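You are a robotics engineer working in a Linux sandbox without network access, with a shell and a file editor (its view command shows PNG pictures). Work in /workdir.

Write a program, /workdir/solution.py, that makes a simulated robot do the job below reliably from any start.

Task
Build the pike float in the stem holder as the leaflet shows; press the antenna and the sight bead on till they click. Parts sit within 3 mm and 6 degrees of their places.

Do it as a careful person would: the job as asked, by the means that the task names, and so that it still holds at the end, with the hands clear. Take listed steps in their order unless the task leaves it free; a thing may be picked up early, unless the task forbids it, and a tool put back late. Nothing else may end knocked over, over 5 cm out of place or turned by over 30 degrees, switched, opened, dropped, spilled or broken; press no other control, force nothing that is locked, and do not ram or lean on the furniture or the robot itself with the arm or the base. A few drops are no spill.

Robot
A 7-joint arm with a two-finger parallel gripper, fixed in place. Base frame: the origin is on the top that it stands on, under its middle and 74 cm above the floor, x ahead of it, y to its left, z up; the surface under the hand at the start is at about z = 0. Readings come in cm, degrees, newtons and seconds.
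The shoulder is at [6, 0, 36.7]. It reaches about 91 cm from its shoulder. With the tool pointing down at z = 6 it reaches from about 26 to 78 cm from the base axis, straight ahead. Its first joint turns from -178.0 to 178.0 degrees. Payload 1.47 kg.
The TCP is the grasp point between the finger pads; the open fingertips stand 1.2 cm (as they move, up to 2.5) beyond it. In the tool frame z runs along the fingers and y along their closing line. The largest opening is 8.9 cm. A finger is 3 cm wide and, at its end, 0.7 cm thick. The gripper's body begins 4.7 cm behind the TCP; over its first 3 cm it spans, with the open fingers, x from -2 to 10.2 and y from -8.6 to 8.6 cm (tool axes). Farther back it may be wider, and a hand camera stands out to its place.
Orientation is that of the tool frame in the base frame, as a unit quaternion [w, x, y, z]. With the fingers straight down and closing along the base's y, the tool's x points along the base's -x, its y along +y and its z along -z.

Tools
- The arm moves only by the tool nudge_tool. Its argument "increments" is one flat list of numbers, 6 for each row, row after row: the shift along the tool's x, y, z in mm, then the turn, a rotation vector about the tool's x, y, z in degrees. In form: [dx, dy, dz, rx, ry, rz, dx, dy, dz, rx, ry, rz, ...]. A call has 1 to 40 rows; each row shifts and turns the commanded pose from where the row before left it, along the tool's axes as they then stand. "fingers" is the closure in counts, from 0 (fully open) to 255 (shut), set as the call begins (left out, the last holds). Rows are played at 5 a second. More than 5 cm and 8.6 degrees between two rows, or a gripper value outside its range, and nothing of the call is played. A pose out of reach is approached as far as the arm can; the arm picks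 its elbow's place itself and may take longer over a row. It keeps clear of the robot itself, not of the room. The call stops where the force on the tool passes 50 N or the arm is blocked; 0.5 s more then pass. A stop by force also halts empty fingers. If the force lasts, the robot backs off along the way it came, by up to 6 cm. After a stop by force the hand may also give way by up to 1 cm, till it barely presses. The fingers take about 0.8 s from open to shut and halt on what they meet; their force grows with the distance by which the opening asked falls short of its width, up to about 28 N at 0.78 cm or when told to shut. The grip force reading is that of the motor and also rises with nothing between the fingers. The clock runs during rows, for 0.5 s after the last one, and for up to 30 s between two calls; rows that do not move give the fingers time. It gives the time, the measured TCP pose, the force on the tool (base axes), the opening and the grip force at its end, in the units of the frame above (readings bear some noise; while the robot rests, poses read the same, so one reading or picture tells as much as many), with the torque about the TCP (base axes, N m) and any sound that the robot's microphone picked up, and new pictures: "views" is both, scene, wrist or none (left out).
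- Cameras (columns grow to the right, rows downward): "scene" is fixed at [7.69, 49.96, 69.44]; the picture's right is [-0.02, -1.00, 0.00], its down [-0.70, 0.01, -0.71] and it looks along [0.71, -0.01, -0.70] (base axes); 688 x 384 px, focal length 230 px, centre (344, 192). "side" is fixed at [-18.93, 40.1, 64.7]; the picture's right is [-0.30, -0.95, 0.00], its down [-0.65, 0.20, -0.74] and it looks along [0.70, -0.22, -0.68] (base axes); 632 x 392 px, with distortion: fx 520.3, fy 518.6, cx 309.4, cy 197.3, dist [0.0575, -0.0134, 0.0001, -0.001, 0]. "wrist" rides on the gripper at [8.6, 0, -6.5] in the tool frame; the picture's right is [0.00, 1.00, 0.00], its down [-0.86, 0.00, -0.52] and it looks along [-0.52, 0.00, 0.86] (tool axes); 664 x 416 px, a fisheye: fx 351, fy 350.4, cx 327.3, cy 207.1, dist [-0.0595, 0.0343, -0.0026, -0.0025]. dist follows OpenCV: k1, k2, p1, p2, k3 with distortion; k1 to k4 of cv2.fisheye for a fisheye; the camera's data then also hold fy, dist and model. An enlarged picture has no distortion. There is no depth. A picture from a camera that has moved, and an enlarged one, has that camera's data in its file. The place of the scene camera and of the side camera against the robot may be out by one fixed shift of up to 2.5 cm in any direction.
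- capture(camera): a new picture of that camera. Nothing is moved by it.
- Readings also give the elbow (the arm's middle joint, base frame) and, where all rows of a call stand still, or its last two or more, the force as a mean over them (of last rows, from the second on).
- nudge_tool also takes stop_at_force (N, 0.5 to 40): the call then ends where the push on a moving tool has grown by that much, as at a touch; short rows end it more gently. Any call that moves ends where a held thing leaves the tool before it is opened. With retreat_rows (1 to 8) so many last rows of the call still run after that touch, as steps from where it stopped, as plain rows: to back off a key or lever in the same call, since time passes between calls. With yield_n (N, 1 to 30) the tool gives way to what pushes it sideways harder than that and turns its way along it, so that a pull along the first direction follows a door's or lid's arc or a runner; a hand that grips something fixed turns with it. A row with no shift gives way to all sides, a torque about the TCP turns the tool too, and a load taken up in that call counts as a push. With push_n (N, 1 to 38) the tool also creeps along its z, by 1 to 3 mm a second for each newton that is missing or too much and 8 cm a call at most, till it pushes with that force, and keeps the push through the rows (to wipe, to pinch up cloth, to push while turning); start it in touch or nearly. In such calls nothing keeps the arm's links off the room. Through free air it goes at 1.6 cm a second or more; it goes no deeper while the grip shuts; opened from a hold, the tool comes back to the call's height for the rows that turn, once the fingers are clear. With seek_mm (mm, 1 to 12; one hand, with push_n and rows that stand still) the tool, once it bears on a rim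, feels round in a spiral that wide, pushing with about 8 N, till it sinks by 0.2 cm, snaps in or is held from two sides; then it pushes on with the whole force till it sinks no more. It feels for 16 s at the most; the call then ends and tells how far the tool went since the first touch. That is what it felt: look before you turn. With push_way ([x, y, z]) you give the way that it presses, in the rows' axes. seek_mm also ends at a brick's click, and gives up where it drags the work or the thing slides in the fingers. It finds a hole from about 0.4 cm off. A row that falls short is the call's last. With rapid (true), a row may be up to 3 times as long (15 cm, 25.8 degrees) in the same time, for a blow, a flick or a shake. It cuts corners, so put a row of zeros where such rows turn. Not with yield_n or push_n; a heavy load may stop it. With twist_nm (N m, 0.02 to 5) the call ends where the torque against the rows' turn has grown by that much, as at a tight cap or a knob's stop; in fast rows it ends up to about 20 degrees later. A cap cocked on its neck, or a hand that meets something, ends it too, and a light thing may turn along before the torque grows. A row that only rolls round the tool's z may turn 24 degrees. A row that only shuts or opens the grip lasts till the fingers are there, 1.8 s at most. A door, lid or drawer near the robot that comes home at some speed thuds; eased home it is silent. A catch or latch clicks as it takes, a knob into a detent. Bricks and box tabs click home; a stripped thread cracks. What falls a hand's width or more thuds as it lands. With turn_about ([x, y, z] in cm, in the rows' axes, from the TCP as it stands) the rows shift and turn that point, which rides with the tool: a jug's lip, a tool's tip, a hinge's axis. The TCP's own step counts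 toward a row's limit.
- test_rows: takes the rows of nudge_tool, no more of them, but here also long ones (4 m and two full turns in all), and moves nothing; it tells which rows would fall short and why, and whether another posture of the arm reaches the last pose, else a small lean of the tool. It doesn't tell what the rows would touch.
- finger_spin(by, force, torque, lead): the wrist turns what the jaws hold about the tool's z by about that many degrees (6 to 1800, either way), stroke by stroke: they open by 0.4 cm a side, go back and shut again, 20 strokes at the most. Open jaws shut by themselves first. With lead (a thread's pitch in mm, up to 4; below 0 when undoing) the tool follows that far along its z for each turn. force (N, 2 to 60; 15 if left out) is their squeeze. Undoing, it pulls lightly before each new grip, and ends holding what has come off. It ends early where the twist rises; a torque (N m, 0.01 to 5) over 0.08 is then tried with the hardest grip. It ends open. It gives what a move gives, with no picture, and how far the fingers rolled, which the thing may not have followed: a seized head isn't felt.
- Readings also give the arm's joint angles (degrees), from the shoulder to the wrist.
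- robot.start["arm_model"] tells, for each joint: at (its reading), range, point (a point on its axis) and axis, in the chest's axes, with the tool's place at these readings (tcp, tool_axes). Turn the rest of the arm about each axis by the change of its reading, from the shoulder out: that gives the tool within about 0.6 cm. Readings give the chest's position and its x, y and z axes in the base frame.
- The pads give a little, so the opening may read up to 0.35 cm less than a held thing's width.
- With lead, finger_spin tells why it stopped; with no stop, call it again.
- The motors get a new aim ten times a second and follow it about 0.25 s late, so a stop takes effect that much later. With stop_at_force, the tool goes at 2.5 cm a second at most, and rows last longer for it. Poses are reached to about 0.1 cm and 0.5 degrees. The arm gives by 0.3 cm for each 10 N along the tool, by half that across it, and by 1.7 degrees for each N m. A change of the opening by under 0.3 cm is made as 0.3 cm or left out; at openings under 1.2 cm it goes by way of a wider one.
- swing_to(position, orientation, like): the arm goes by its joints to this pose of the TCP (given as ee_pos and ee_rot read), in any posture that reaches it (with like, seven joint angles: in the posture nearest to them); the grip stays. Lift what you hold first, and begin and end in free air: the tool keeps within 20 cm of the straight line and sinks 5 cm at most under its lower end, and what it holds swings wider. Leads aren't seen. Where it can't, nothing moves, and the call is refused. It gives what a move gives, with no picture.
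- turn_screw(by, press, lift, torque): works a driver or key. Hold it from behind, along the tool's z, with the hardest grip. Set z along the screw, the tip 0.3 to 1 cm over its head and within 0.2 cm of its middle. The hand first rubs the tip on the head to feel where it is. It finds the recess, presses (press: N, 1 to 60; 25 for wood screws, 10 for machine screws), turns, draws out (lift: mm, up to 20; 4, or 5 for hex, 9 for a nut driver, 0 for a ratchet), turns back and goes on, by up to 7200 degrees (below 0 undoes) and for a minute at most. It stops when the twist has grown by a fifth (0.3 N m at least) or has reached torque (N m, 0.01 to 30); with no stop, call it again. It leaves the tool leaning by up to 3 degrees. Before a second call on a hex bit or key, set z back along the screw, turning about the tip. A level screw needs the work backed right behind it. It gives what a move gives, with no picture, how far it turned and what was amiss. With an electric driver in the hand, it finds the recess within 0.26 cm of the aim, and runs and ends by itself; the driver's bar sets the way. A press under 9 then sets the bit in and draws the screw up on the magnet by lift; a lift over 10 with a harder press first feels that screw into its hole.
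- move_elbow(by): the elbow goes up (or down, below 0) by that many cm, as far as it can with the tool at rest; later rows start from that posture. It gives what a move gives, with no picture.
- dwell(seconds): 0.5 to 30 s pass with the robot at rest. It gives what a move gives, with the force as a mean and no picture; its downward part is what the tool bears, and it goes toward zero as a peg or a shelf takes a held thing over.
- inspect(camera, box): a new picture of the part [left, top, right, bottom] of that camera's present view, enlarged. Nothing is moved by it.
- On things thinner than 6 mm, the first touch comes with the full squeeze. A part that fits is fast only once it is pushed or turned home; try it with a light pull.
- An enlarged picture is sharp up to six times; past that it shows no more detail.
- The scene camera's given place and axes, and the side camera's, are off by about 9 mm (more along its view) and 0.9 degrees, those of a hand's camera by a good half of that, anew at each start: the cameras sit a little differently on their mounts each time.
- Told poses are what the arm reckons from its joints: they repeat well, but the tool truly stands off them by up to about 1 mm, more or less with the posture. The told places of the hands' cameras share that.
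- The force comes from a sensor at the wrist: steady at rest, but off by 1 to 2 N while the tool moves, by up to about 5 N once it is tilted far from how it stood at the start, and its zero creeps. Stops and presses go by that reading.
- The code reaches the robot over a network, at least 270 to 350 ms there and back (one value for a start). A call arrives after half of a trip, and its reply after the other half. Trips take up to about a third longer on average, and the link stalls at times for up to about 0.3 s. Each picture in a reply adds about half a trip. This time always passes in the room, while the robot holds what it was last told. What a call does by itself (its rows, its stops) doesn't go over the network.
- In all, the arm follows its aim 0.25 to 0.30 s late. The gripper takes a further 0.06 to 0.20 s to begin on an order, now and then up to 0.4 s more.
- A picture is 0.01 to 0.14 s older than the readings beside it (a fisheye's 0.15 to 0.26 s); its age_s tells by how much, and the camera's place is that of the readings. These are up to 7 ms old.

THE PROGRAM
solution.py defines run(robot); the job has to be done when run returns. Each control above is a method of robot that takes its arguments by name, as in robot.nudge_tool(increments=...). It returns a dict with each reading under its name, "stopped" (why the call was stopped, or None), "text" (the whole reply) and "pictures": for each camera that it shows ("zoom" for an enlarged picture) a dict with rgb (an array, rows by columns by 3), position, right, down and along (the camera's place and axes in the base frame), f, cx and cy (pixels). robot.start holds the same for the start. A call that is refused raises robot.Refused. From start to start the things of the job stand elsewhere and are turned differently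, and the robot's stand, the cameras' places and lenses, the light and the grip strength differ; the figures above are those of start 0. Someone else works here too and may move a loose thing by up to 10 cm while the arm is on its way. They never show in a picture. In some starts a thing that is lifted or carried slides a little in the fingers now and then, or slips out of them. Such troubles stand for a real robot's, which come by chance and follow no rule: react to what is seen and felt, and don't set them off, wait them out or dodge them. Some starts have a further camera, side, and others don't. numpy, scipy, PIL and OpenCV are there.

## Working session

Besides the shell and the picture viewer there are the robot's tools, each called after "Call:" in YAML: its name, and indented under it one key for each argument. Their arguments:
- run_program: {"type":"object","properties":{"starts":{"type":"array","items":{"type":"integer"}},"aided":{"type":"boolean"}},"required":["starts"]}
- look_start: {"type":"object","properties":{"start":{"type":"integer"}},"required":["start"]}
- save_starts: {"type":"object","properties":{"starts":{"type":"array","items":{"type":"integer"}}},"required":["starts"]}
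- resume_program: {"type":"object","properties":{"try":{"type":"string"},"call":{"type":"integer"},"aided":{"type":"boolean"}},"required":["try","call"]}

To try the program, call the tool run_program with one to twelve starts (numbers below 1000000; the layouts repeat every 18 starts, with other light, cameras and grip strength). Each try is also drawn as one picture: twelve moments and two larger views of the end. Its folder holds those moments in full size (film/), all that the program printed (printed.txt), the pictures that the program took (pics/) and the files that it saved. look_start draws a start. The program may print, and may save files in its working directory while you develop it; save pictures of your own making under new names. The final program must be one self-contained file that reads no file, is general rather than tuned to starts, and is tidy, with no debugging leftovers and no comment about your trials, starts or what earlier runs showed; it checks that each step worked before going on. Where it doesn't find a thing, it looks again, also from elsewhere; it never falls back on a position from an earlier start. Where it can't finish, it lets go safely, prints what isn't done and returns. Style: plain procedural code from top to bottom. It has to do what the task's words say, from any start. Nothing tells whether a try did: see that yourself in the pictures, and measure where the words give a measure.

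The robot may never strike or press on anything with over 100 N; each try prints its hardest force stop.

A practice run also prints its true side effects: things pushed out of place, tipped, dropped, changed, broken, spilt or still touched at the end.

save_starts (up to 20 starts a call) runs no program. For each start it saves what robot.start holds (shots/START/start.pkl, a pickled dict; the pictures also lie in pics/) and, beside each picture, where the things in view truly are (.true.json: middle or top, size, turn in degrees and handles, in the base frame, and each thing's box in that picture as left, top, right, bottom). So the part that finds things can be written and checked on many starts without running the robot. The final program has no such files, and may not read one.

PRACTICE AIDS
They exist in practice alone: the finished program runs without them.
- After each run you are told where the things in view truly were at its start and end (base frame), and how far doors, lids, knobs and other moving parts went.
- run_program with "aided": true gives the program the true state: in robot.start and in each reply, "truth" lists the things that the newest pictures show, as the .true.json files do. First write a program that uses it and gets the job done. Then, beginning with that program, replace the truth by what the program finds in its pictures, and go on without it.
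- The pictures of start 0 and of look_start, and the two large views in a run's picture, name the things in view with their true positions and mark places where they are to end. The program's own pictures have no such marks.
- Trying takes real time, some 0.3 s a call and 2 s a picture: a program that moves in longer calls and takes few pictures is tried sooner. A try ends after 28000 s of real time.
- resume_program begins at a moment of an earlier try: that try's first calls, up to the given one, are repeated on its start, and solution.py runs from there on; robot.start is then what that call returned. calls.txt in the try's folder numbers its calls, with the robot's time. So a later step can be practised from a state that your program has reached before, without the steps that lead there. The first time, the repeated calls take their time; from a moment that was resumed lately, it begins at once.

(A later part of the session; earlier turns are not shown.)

View /workdir/dev/a.png

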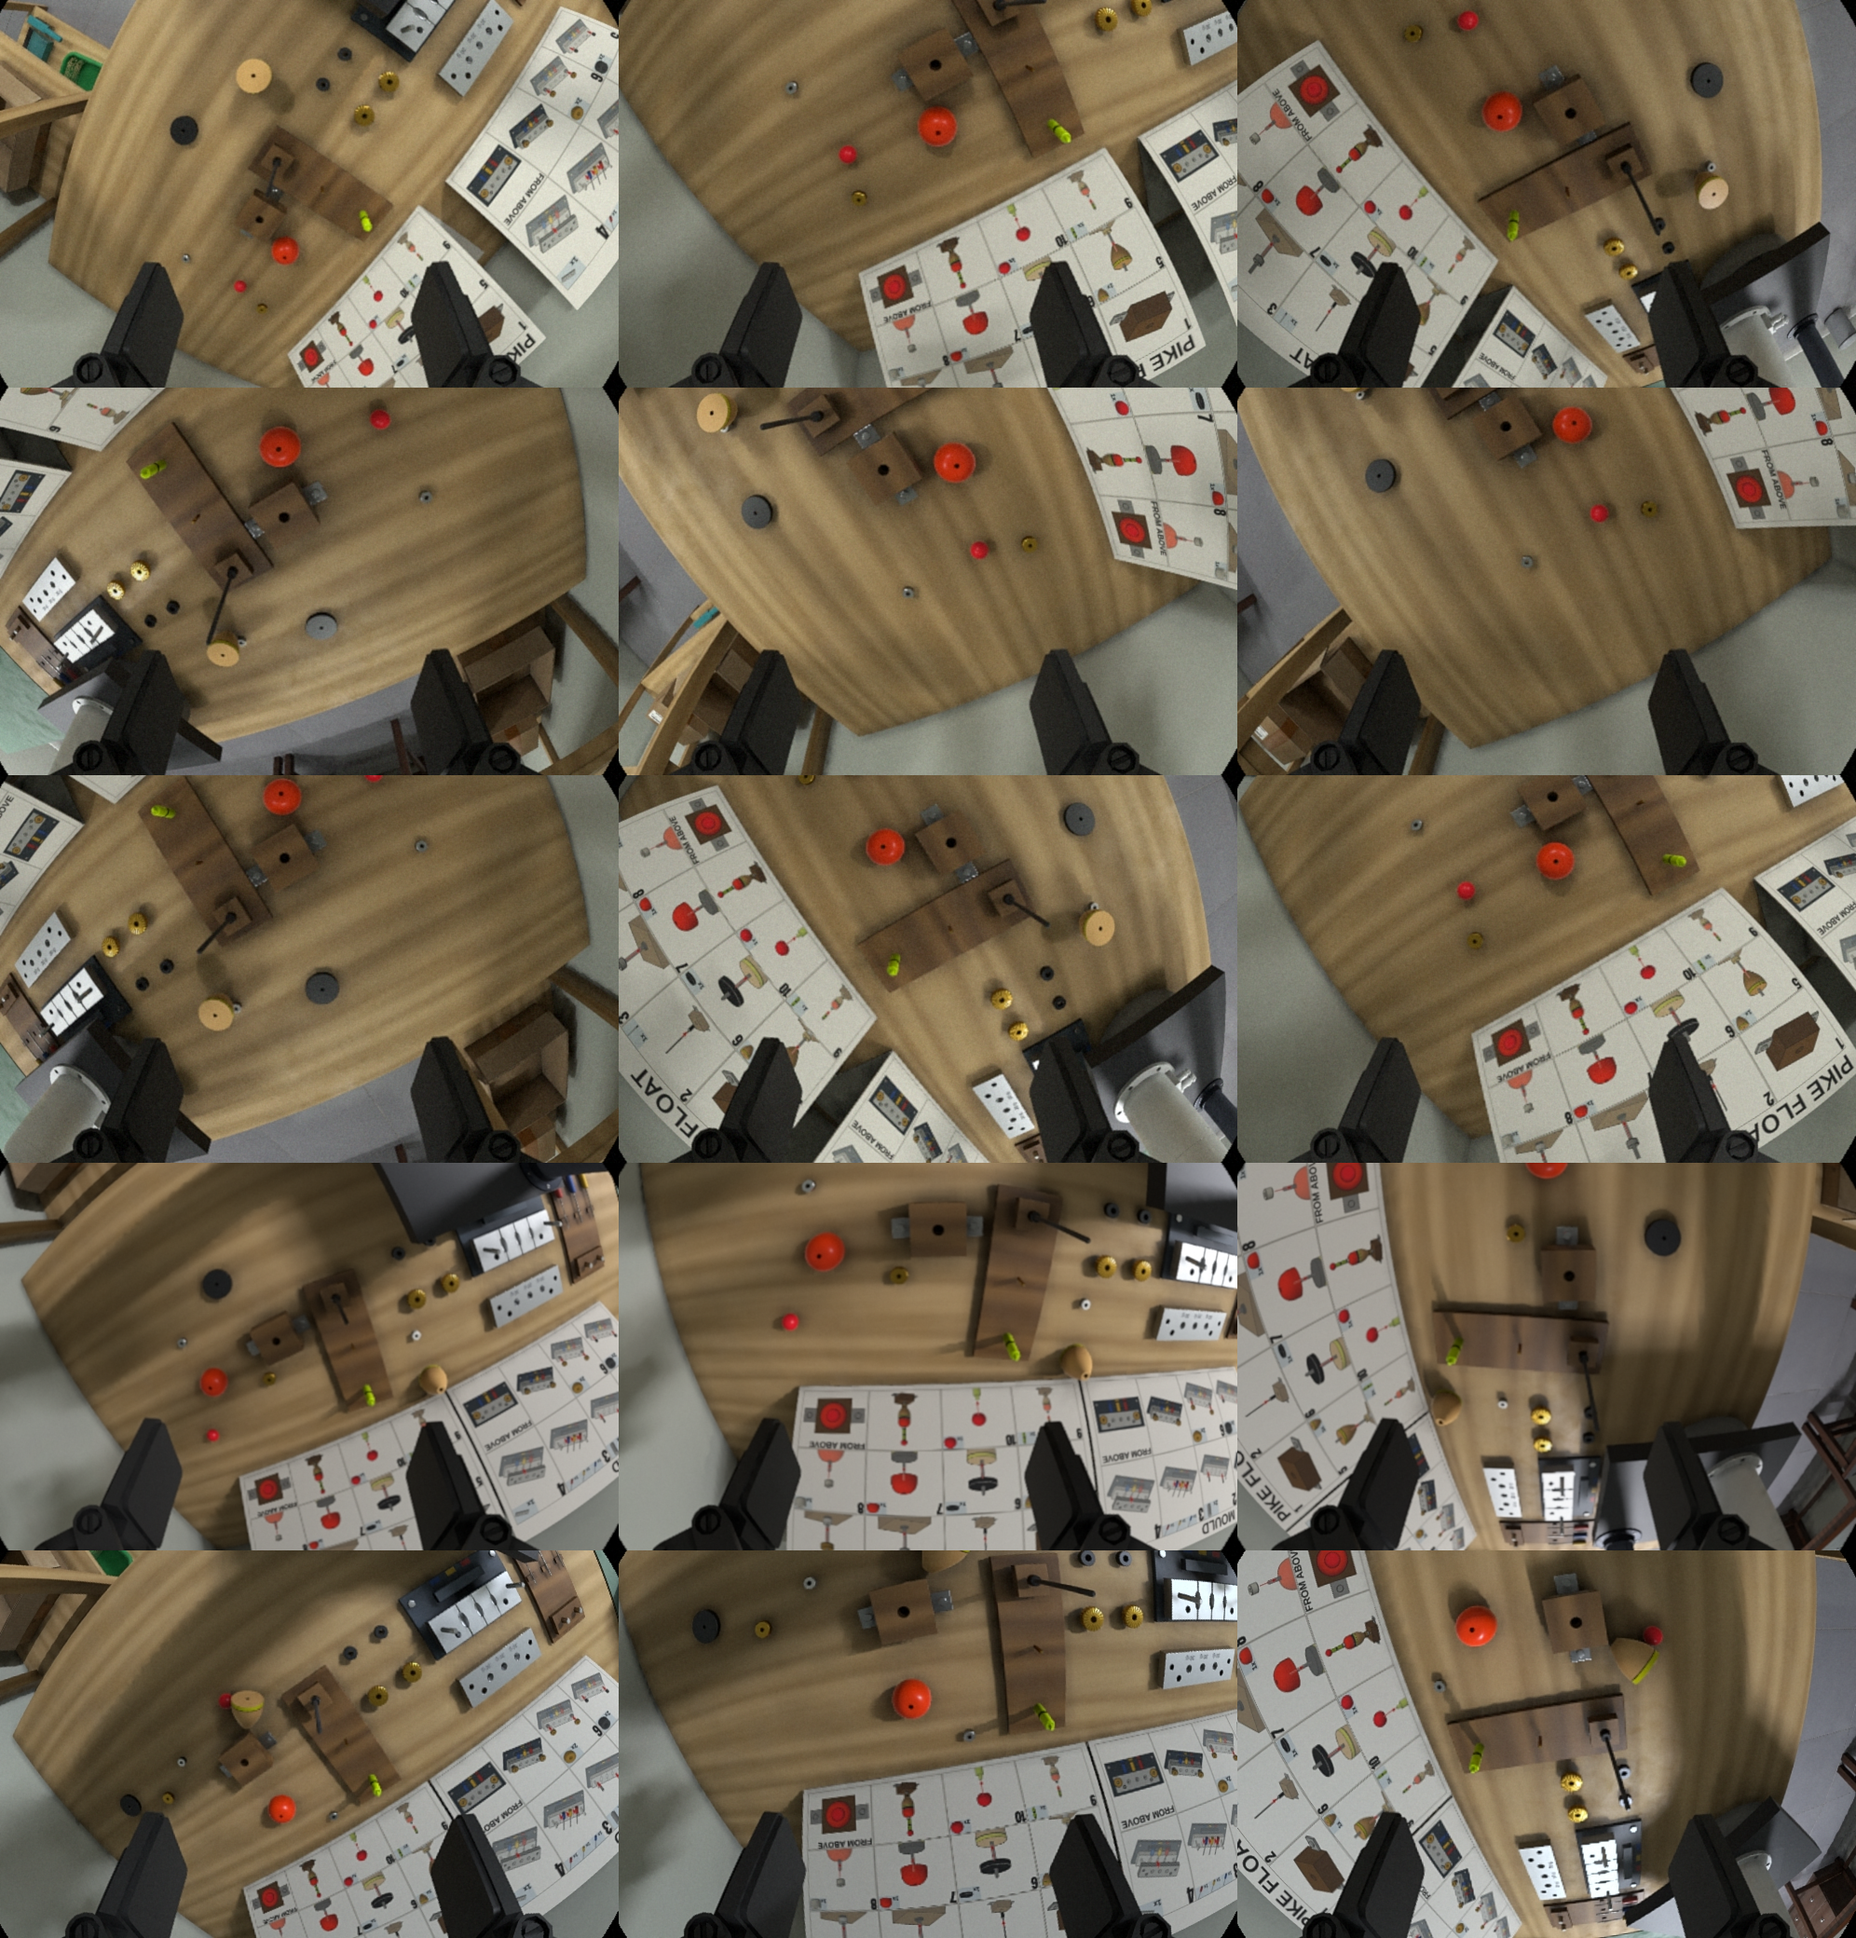

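```bash
cd /workdir; ls; ls dev runs; cat dev/lib0.py; cat solution.py | tail -60
```

```text
dev
pics
runs
shots
solution.py
start0
dev:
a.png
leaf.png
lib0.py
sheet_scene0.png
sheet_scene1.png
sheet_side0.png
sheet_side1.png
sheet_wrist0.png
sheet_wrist1.png

runs:
002_start1
003_start10
004_start10
006_start10
007_start10
008_start10
009_start0
009_start1
009_start11
009_start12
009_start2
009_start3
009_start4
009_start5
009_start6
009_start7
009_start8
009_start9
010_start10
010_start13
010_start14
010_start15
010_start16
010_start17
import numpy as np, cv2
from scipy.spatial.transform import Rotation as Rot
S={}
def quat_R(q): return Rot.from_quat([q[1],q[2],q[3],q[0]]).as_matrix()
def R_quat(R):
    q=Rot.from_matrix(R).as_quat(); return [q[3],q[0],q[1],q[2]]
def down(yaw,pitch=0.):
    return Rot.from_euler('z',yaw,degrees=True).as_matrix()@Rot.from_euler('y',-pitch,degrees=True).as_matrix()@np.diag([-1.,1,-1])
def note(r):
    if 'ee_pos' in r:
        S['p']=np.array(r['ee_pos'],float); S['R']=quat_R(r['ee_rot']); S['r']=r
    return r
def rows_to(p0,R0,p1,R1,step=4.0,turn=8.0):
    rv=Rot.from_matrix(R0.T@R1).as_rotvec()
    n=max(1,int(np.ceil(max(np.linalg.norm(p1-p0)/step,np.degrees(np.linalg.norm(rv))/turn))))
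    rows=[];R=R0
    for i in range(n):
        rows.append(list(R.T@(p1-p0)/n*10)+list(np.degrees(rv)/n))
        R=R@Rot.from_rotvec(rv/n).as_matrix()
    return rows
def goto(robot,p,R=None,step=4.0,**kw):
    R=S['R'] if R is None else R
    rows=rows_to(S['p'],S['R'],np.array(p,float),R,step)
    for i in range(0,len(rows),40):
        r=note(robot.nudge_tool(increments=[float(v) for row in rows[i:i+40] for v in row],**kw))
    return r
def brief(r,tag=''):
    print(tag,'|',r['text'].replace('\n','; '))

def load_arm(start):
    m=start['arm_model']
    S['at']=np.array(m['at']); S['range']=np.array(m['range'])
    S['point']=np.array(m['point'])+start['chest position']; S['axis']=np.array(m['axis'])
    S['axis']/=np.linalg.norm(S['axis'],axis=1)[:,None]
    S['tcp']=np.array(m['tcp'])+start['chest position']; S['tool']=Rot.from_matrix(np.array(m['tool_axes']).T).as_matrix()
def fk(q):
    R=np.eye(3);t=np.zeros(3);P=[];A=[]
    turns=Rot.from_rotvec(S['axis']*np.radians(q-S['at'])[:,None]).as_matrix()
    for i in range(7):
        P.append(R@S['point'][i]+t);A.append(R@S['axis'][i])
        R=R@turns[i]; t=P[-1]-R@S['point'][i]
    return R@S['tcp']+t,R@S['tool'],np.array(P),np.array(A)
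def ik(p,R,q0=None,j3=0.):
    p=np.array(p,float)
    az=np.degrees(np.arctan2(p[1],p[0]-6))
    if q0 is None:
        q0=np.array([az,10,j3,100,0,70,0.])
        _,R0,_,_=fk(q0)
        rel=R0.T@R
        q0[6]=np.degrees(np.arctan2(rel[1,0]-rel[0,1],rel[0,0]+rel[1,1]))
    q=np.array(q0,float); free=[0,1,3,4,5,6]
    for it in range(60):
        t,Rt,P,A=fk(q)
        e=np.r_[p-t,30*Rot.from_matrix(R@Rt.T).as_rotvec()]
        if np.linalg.norm(e)<1e-3: break
        J=np.r_[np.cross(A,t-P).T,30*A.T][:,free]
        d=np.linalg.solve(J.T@J+1*np.eye(6),J.T@e)
        q[free]+=np.degrees(d)*min(1,.4/np.abs(d).max())
    q[6]=(q[6]+180)%360-180
    ok=np.linalg.norm(e)<.05 and (q>S['range'][:,0]).all() and (q<S['range'][:,1]).all()
    return q,ok
def swing(robot,p,R):
    q,ok=ik(p,R)
    q=np.clip(q,S['range'][:,0],S['range'][:,1])
    r=note(robot.swing_to(position=[float(v) for v in p],orientation=[float(v) for v in R_quat(R)],like=[float(v) for v in q]))
    print('swing',np.round(p,2),'want',np.round(q,1),ok,'got',r['joint angles'],r['ee_pos'],'t',r['clock'],r['stopped'])
    return r
def fingers(robot,c,n=1,**kw):
    return note(robot.nudge_tool(increments=[0.]*6*n,fingers=int(c),**kw))
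def short(r,tag=''):
    extra=[l for l in r['text'].split('\n') if not l.startswith(('clock','ee_','ft_force','moment','opening','finger_force','joint angles','elbow','joints allow','chest'))]
    print(tag,'t',r['clock'],'p',r['ee_pos'],'F',r['ft_force'],'M',r['moment'],'op',r['opening'],r['finger_force'],r['stopped'],extra)
def truth(r,name):
    for t in r['truth']:
        if t['name']==name: return t

def project(pic,P):
    P=np.asarray(P,float)
    c=(P-pic['position'])@np.array([pic['right'],pic['down'],pic['along']]).T
    x,y,z=c[...,0],c[...,1],c[...,2]
    if pic.get('model')=='fisheye':
        r=np.hypot(x,y)+1e-12; th=np.arctan2(r,z); k=pic['dist']; t2=th*th
        s=th*(1+t2*(k[0]+t2*(k[1]+t2*(k[2]+t2*k[3]))))/r
        a,b=x*s,y*s
    else:
        a,b=x/z,y/z
        if pic.get('model')=='radial':
            k=pic['dist']; r2=a*a+b*b; s=1+r2*(k[0]+r2*(k[1]+r2*k[4]))
            a,b=a*s+2*k[2]*a*b+k[3]*(r2+2*a*a),b*s+k[2]*(r2+2*b*b)+2*k[3]*a*b
    return np.stack([pic['f']*a+pic['cx'],pic.get('fy',pic['f'])*b+pic['cy']],-1)
def zoom_at(robot,P,half,name=None):
    R=S['R']
    cam=dict(robot.start['pictures']['wrist']) if 'wrist0' not in S else dict(S['wrist0'])
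    cam.update(position=S['p']+R@[8.6,0,-6.5],right=R@[0,1,0],down=R@[-.856,0,-.517],along=R@[-.517,0,.856])
    u,v=project(cam,P)
    box=[int(max(0,u-half)),int(max(0,v-half)),int(min(664,u+half)),int(min(416,v+half))]
    pic=robot.inspect(camera='wrist',box=box)['pictures']['zoom']
    if name:
        import pickle
        pickle.dump((pic,S['p'],S['R']),open(name+'.pkl','wb'))
        cv2.imwrite('z_'+name+'.png',pic['rgb'][...,::-1])
    return pic

def circle(r,z=0.,n=48):
    a=np.arange(n)*2*np.pi/n
    return np.stack([r*np.cos(a),r*np.sin(a),np.full(n,z)],1),np.stack([-np.sin(a),np.cos(a),0*a],1)
def sample(img,uv):
    sh=uv.shape[:-1]
    u=uv.reshape(-1,uv.shape[-2],2).astype(np.float32)
    return cv2.remap(img,u[...,0],u[...,1],cv2.INTER_LINEAR,borderMode=cv2.BORDER_REPLICATE).reshape(*sh,-1)
def logimg(pic,s):
    return np.log(cv2.GaussianBlur(pic['rgb'].astype(np.float32),(0,0),s)+8)
def match(pic,pts,tan,c,span,axes=np.eye(3)[:2],fine=0.005):
    c=np.array(c,float)
    px=pic['f']/np.linalg.norm(c-pic['position'])
    step=span/10
    while True:
        g=np.arange(-10,11)*step if step==span/10 else np.arange(-4,5)*step
        off=np.stack(np.meshgrid(*[g]*len(axes)),-1).reshape(-1,len(axes))@axes
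        s=max(1.2,step*px*.6)
        L=logimg(pic,s)
        t=project(pic,c+pts+.01*tan)-project(pic,c+pts); t/=np.linalg.norm(t,axis=1)[:,None]
        n=t[:,::-1]*[1,-1]*s
        uv=project(pic,c+off[:,None]+pts)
        e=np.linalg.norm(sample(L,uv+n)-sample(L,uv-n),axis=-1)
        sc=(e/(e+.25)).mean(1)
        c=c+off[sc.argmax()]
        if step<=fine: return c,sc.max()
        step/=3

def settle(robot,p,R,tol=.04,n=5):
    for i in range(n):
        if np.linalg.norm((S['p']-p)[:2])<tol: break
        goto(robot,p,R)
    print('   settled',i,np.round(S['p']-p,2))
def width(robot,w,**kw):
    return fingers(robot,round(255*(1-w/8.88)),**kw)
    return pic

def circle(r,z=0.,n=48):
    a=np.arange(n)*2*np.pi/n
    return np.stack([r*np.cos(a),r*np.sin(a),np.full(n,z)],1),np.stack([-np.sin(a),np.cos(a),0*a],1)
def sample(img,uv):
    sh=uv.shape[:-1]
    u=uv.reshape(-1,uv.shape[-2],2).astype(np.float32)
    return cv2.remap(img,u[...,0],u[...,1],cv2.INTER_LINEAR,borderMode=cv2.BORDER_REPLICATE).reshape(*sh,-1)
def logimg(pic,s):
    return np.log(cv2.GaussianBlur(pic['rgb'].astype(np.float32),(0,0),s)+8)
def match(pic,pts,tan,c,span,axes=np.eye(3)[:2],fine=0.005):
    c=np.array(c,float)
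    px=pic['f']/np.linalg.norm(c-pic['position'])
    step=span/10
    while True:
        g=np.arange(-10,11)*step if step==span/10 else np.arange(-4,5)*step
        off=np.stack(np.meshgrid(*[g]*len(axes)),-1).reshape(-1,len(axes))@axes
        s=max(1.2,step*px*.6)
        L=logimg(pic,s)
        t=project(pic,c+pts+.01*tan)-project(pic,c+pts); t/=np.linalg.norm(t,axis=1)[:,None]
        n=t[:,::-1]*[1,-1]*s
        uv=project(pic,c+off[:,None]+pts)
        e=np.linalg.norm(sample(L,uv+n)-sample(L,uv-n),axis=-1)
        sc=(e/(e+.25)).mean(1)
        c=c+off[sc.argmax()]
        if step<=fine: return c,sc.max()
        step/=3

def settle(robot,p,R,tol=.04,n=5):
    for i in range(n):
        if np.linalg.norm((S['p']-p)[:2])<tol: break
        goto(robot,p,R)
    print('   settled',i,np.round(S['p']-p,2))
def width(robot,w,**kw):
    return fingers(robot,round(255*(1-w/8.88)),**kw)
def run(robot):
    import pickle
    note(robot.start); load_arm(robot.start)
    T={t['name']:t for t in robot.start['truth']}
    a=np.radians(round(T['float stem']['yaw']/45)*45)
    u=np.array([np.cos(a),np.sin(a)]); v=np.array([-u[1],u[0]])
    H=np.array(T['float stem']['centre'][:2])+12.5*u+5*v
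    J=np.array([6.,0])
    d=S['p'][:2]-J
    goto(robot,[*(J+d/np.linalg.norm(d)*32),40])
    views=[]
    def view(p,R):
        swing(robot,p,R)
        r=note(robot.nudge_tool(increments=[0.]*6,views='wrist'))
        for t in r['truth']: T[t['name']+(str(t['centre']) if t['name'] in('thumb nut','steel spacer') else '')]=t
        views.append((r['pictures']['wrist'],S['p'],S['R'],r['truth']))
    d=H-J; az=np.degrees(np.arctan2(d[1],d[0]))
    view([*(J+d/np.linalg.norm(d)*32),40],down(az+20,-10))
    for k in range(4):
        view([*H,31],down(az+45+90*k))
    for k in range(4):
        y=az+315-90*k
        view([*(H+10*np.array([np.cos(np.radians(y)),np.sin(np.radians(y))])),33],down(y,-10))
    pickle.dump((views,T,H),open('survey.pkl','wb'))
```

View /workdir/start0/pics/000_scene.png

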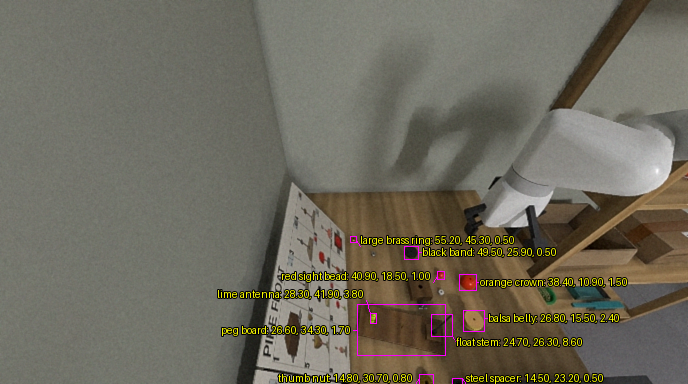

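View /workdir/start0/pics/000_wrist.png

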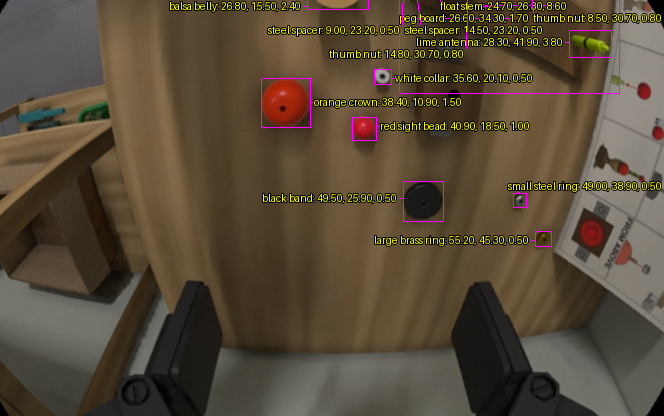

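```bash
cd /workdir/dev; cat > data.py <<'EOF'
import pickle,glob,re,numpy as np,cv2,json
def surveys():
    out={}
    for f in glob.glob('/workdir/runs/009_start*/survey.pkl')+glob.glob('/workdir/runs/010_start*/survey.pkl'):
        out[int(re.search(r'start(\d+)',f).group(1))]=f
    return dict(sorted(out.items()))
def load(s): return pickle.load(open(surveys()[s],'rb'))
def sheet(imgs,cols,name,scale=1.):
    h=max(i.shape[0] for i in imgs); w=max(i.shape[1] for i in imgs)
    rows=(len(imgs)+cols-1)//cols
    S=np.zeros((rows*h,cols*w,3),np.uint8)
    for k,i in enumerate(imgs):
        if i.ndim==2: i=np.repeat(i[...,None],3,2)
        S[k//cols*h:k//cols*h+i.shape[0],k%cols*w:k%cols*w+i.shape[1]]=np.clip(i,0,255)
    if scale!=1: S=cv2.resize(S,None,fx=scale,fy=scale,interpolation=cv2.INTER_AREA if scale<1 else cv2.INTER_CUBIC)
    cv2.imwrite(name,S[...,::-1])
EOF
python -c "
from data import *
ims=[]
for s in range(18):
    v,T,H=load(s); im=v[0][0]['rgb'].copy(); cv2.putText(im,str(s),(10,30),0,1,(255,255,0),2); ims.append(im)
sheet(ims[:9],3,'a.png'); sheet(ims[9:],3,'b.png')
v,T,H=load(12)
print(T)
print({k:(x if k!='rgb' else x.shape) for k,x in v[0][0].items()})
"
```

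```text
{'float stem': {'name': 'float stem', 'centre': [40.9, -5.0, 8.6], 'size': [1.2, 1.2, 15.2], 'yaw': -46.0, 'tilt': 0, 'foot_top_z': [1.0, 16.2]}, 'small steel ring': {'name': 'small steel ring', 'centre': [60.8, 1.4, 0.5], 'size': [1.5, 1.4, 0.9], 'yaw': 153.0, 'tilt': 0, 'foot_top_z': [0.0, 0.9]}, 'large brass ring': {'name': 'large brass ring', 'centre': [62.1, -27.9, 0.5], 'size': [2.1, 2.0, 0.9], 'yaw': -141.0, 'tilt': 0, 'foot_top_z': [0.0, 0.9]}, 'balsa belly': {'name': 'balsa belly', 'centre': [44.3, -14.4, 1.8], 'size': [4.6, 4.4, 4.8], 'yaw': 133.0, 'tilt': 73, 'foot_top_z': [-1.6, 5.3]}, 'black band': {'name': 'black band', 'centre': [65.7, -36.5, 0.5], 'size': [4.6, 4.4, 0.9], 'yaw': 14.0, 'tilt': 0, 'foot_top_z': [0.0, 0.9]}, 'orange crown': {'name': 'orange crown', 'centre': [60.5, -7.5, 1.5], 'size': [4.6, 4.4, 3.0], 'yaw': 117.0, 'tilt': 0, 'foot_top_z': [0.0, 3.0]}, 'white collar': {'name': 'white collar', 'centre': [54.4, -25.0, 0.5], 'size': [1.4, 1.3, 1.0], 'yaw': 36.0, 'tilt': 0, 'foot_top_z': [0.0, 1.0]}, 'lime antenna': {'name': 'lime antenna', 'centre': [52.5, 6.1, 3.8], 'size': [1.2, 1.1, 5.6], 'yaw': -46.0, 'tilt': 0, 'foot_top_z': [1.0, 6.6]}, 'red sight bead': {'name': 'red sight bead', 'centre': [43.2, -17.9, 1.0], 'size': [2.3, 2.2, 2.0], 'yaw': 22.0, 'tilt': 0, 'foot_top_z': [0.0, 2.0]}, 'steel spacer': {'name': 'steel spacer', 'centre': [29.8, 3.0, 0.5], 'size': [2.0, 1.9, 1.0], 'yaw': -45.0, 'tilt': 0, 'foot_top_z': [0.0, 1.0]}, 'thumb nut': {'name': 'thumb nut', 'centre': [39.2, 4.2, 0.8], 'size': [3.1, 3.1, 1.5], 'yaw': -45.0, 'tilt': 0, 'foot_top_z': [0.0, 1.5]}, 'peg board': {'name': 'peg board', 'centre': [46.9, 0.7, 1.7], 'size': [8.0, 22.5, 3.4], 'yaw': -46.0, 'tilt': 0, 'foot_top_z': [0.0, 3.4]}, 'steel spacer[33.7, -0.9, 0.5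]': {'name': 'steel spacer', 'centre': [33.7, -0.9, 0.5], 'size': [2.0, 1.9, 1.0], 'yaw': -45.0, 'tilt': 0, 'foot_top_z': [0.0, 1.0]}, 'thumb nut[39.2, 4.2, 0.8]': {'name': 'thumb nut', 'centre': [39.2, 4.2, 0.8], 'size': [3.1, 3.1, 1.5], 'yaw': -45.0, 'tilt': 0, 'foot_top_z': [0.0, 1.5]}, 'steel spacer[29.8, 3.0, 0.5]': {'name': 'steel spacer', 'centre': [29.8, 3.0, 0.5], 'size': [2.0, 1.9, 1.0], 'yaw': -45.0, 'tilt': 0, 'foot_top_z': [0.0, 1.0]}, 'thumb nut[34.8, 8.6, 0.8]': {'name': 'thumb nut', 'centre': [34.8, 8.6, 0.8], 'size': [3.1, 3.1, 1.5], 'yaw': -45.0, 'tilt': 0, 'foot_top_z': [0.0, 1.5]}, 'pike float leaflet': {'name': 'pike float leaflet', 'centre': [73.9, 8.2, 13.3], 'size': [42.0, 19.3, 26.5], 'yaw': -45.0, 'tilt': 0, 'foot_top_z': [0.0, 26.5]}}
{'position': array([30.02, -7.83, 47.89]), 'right': array([-0.1323,  0.9912,  0.0021]), 'down': array([0.9244, 0.1227, 0.3612]), 'along': array([ 0.3578,  0.0497, -0.9325]), 'f': 351.0, 'cx': 327.3, 'cy': 207.1, 'fy': 350.4, 'dist': array([-0.0595,  0.0343, -0.0026, -0.0025]), 'model': 'fisheye', 'age_s': 0.232, 'rgb': (416, 664, 3)}
```

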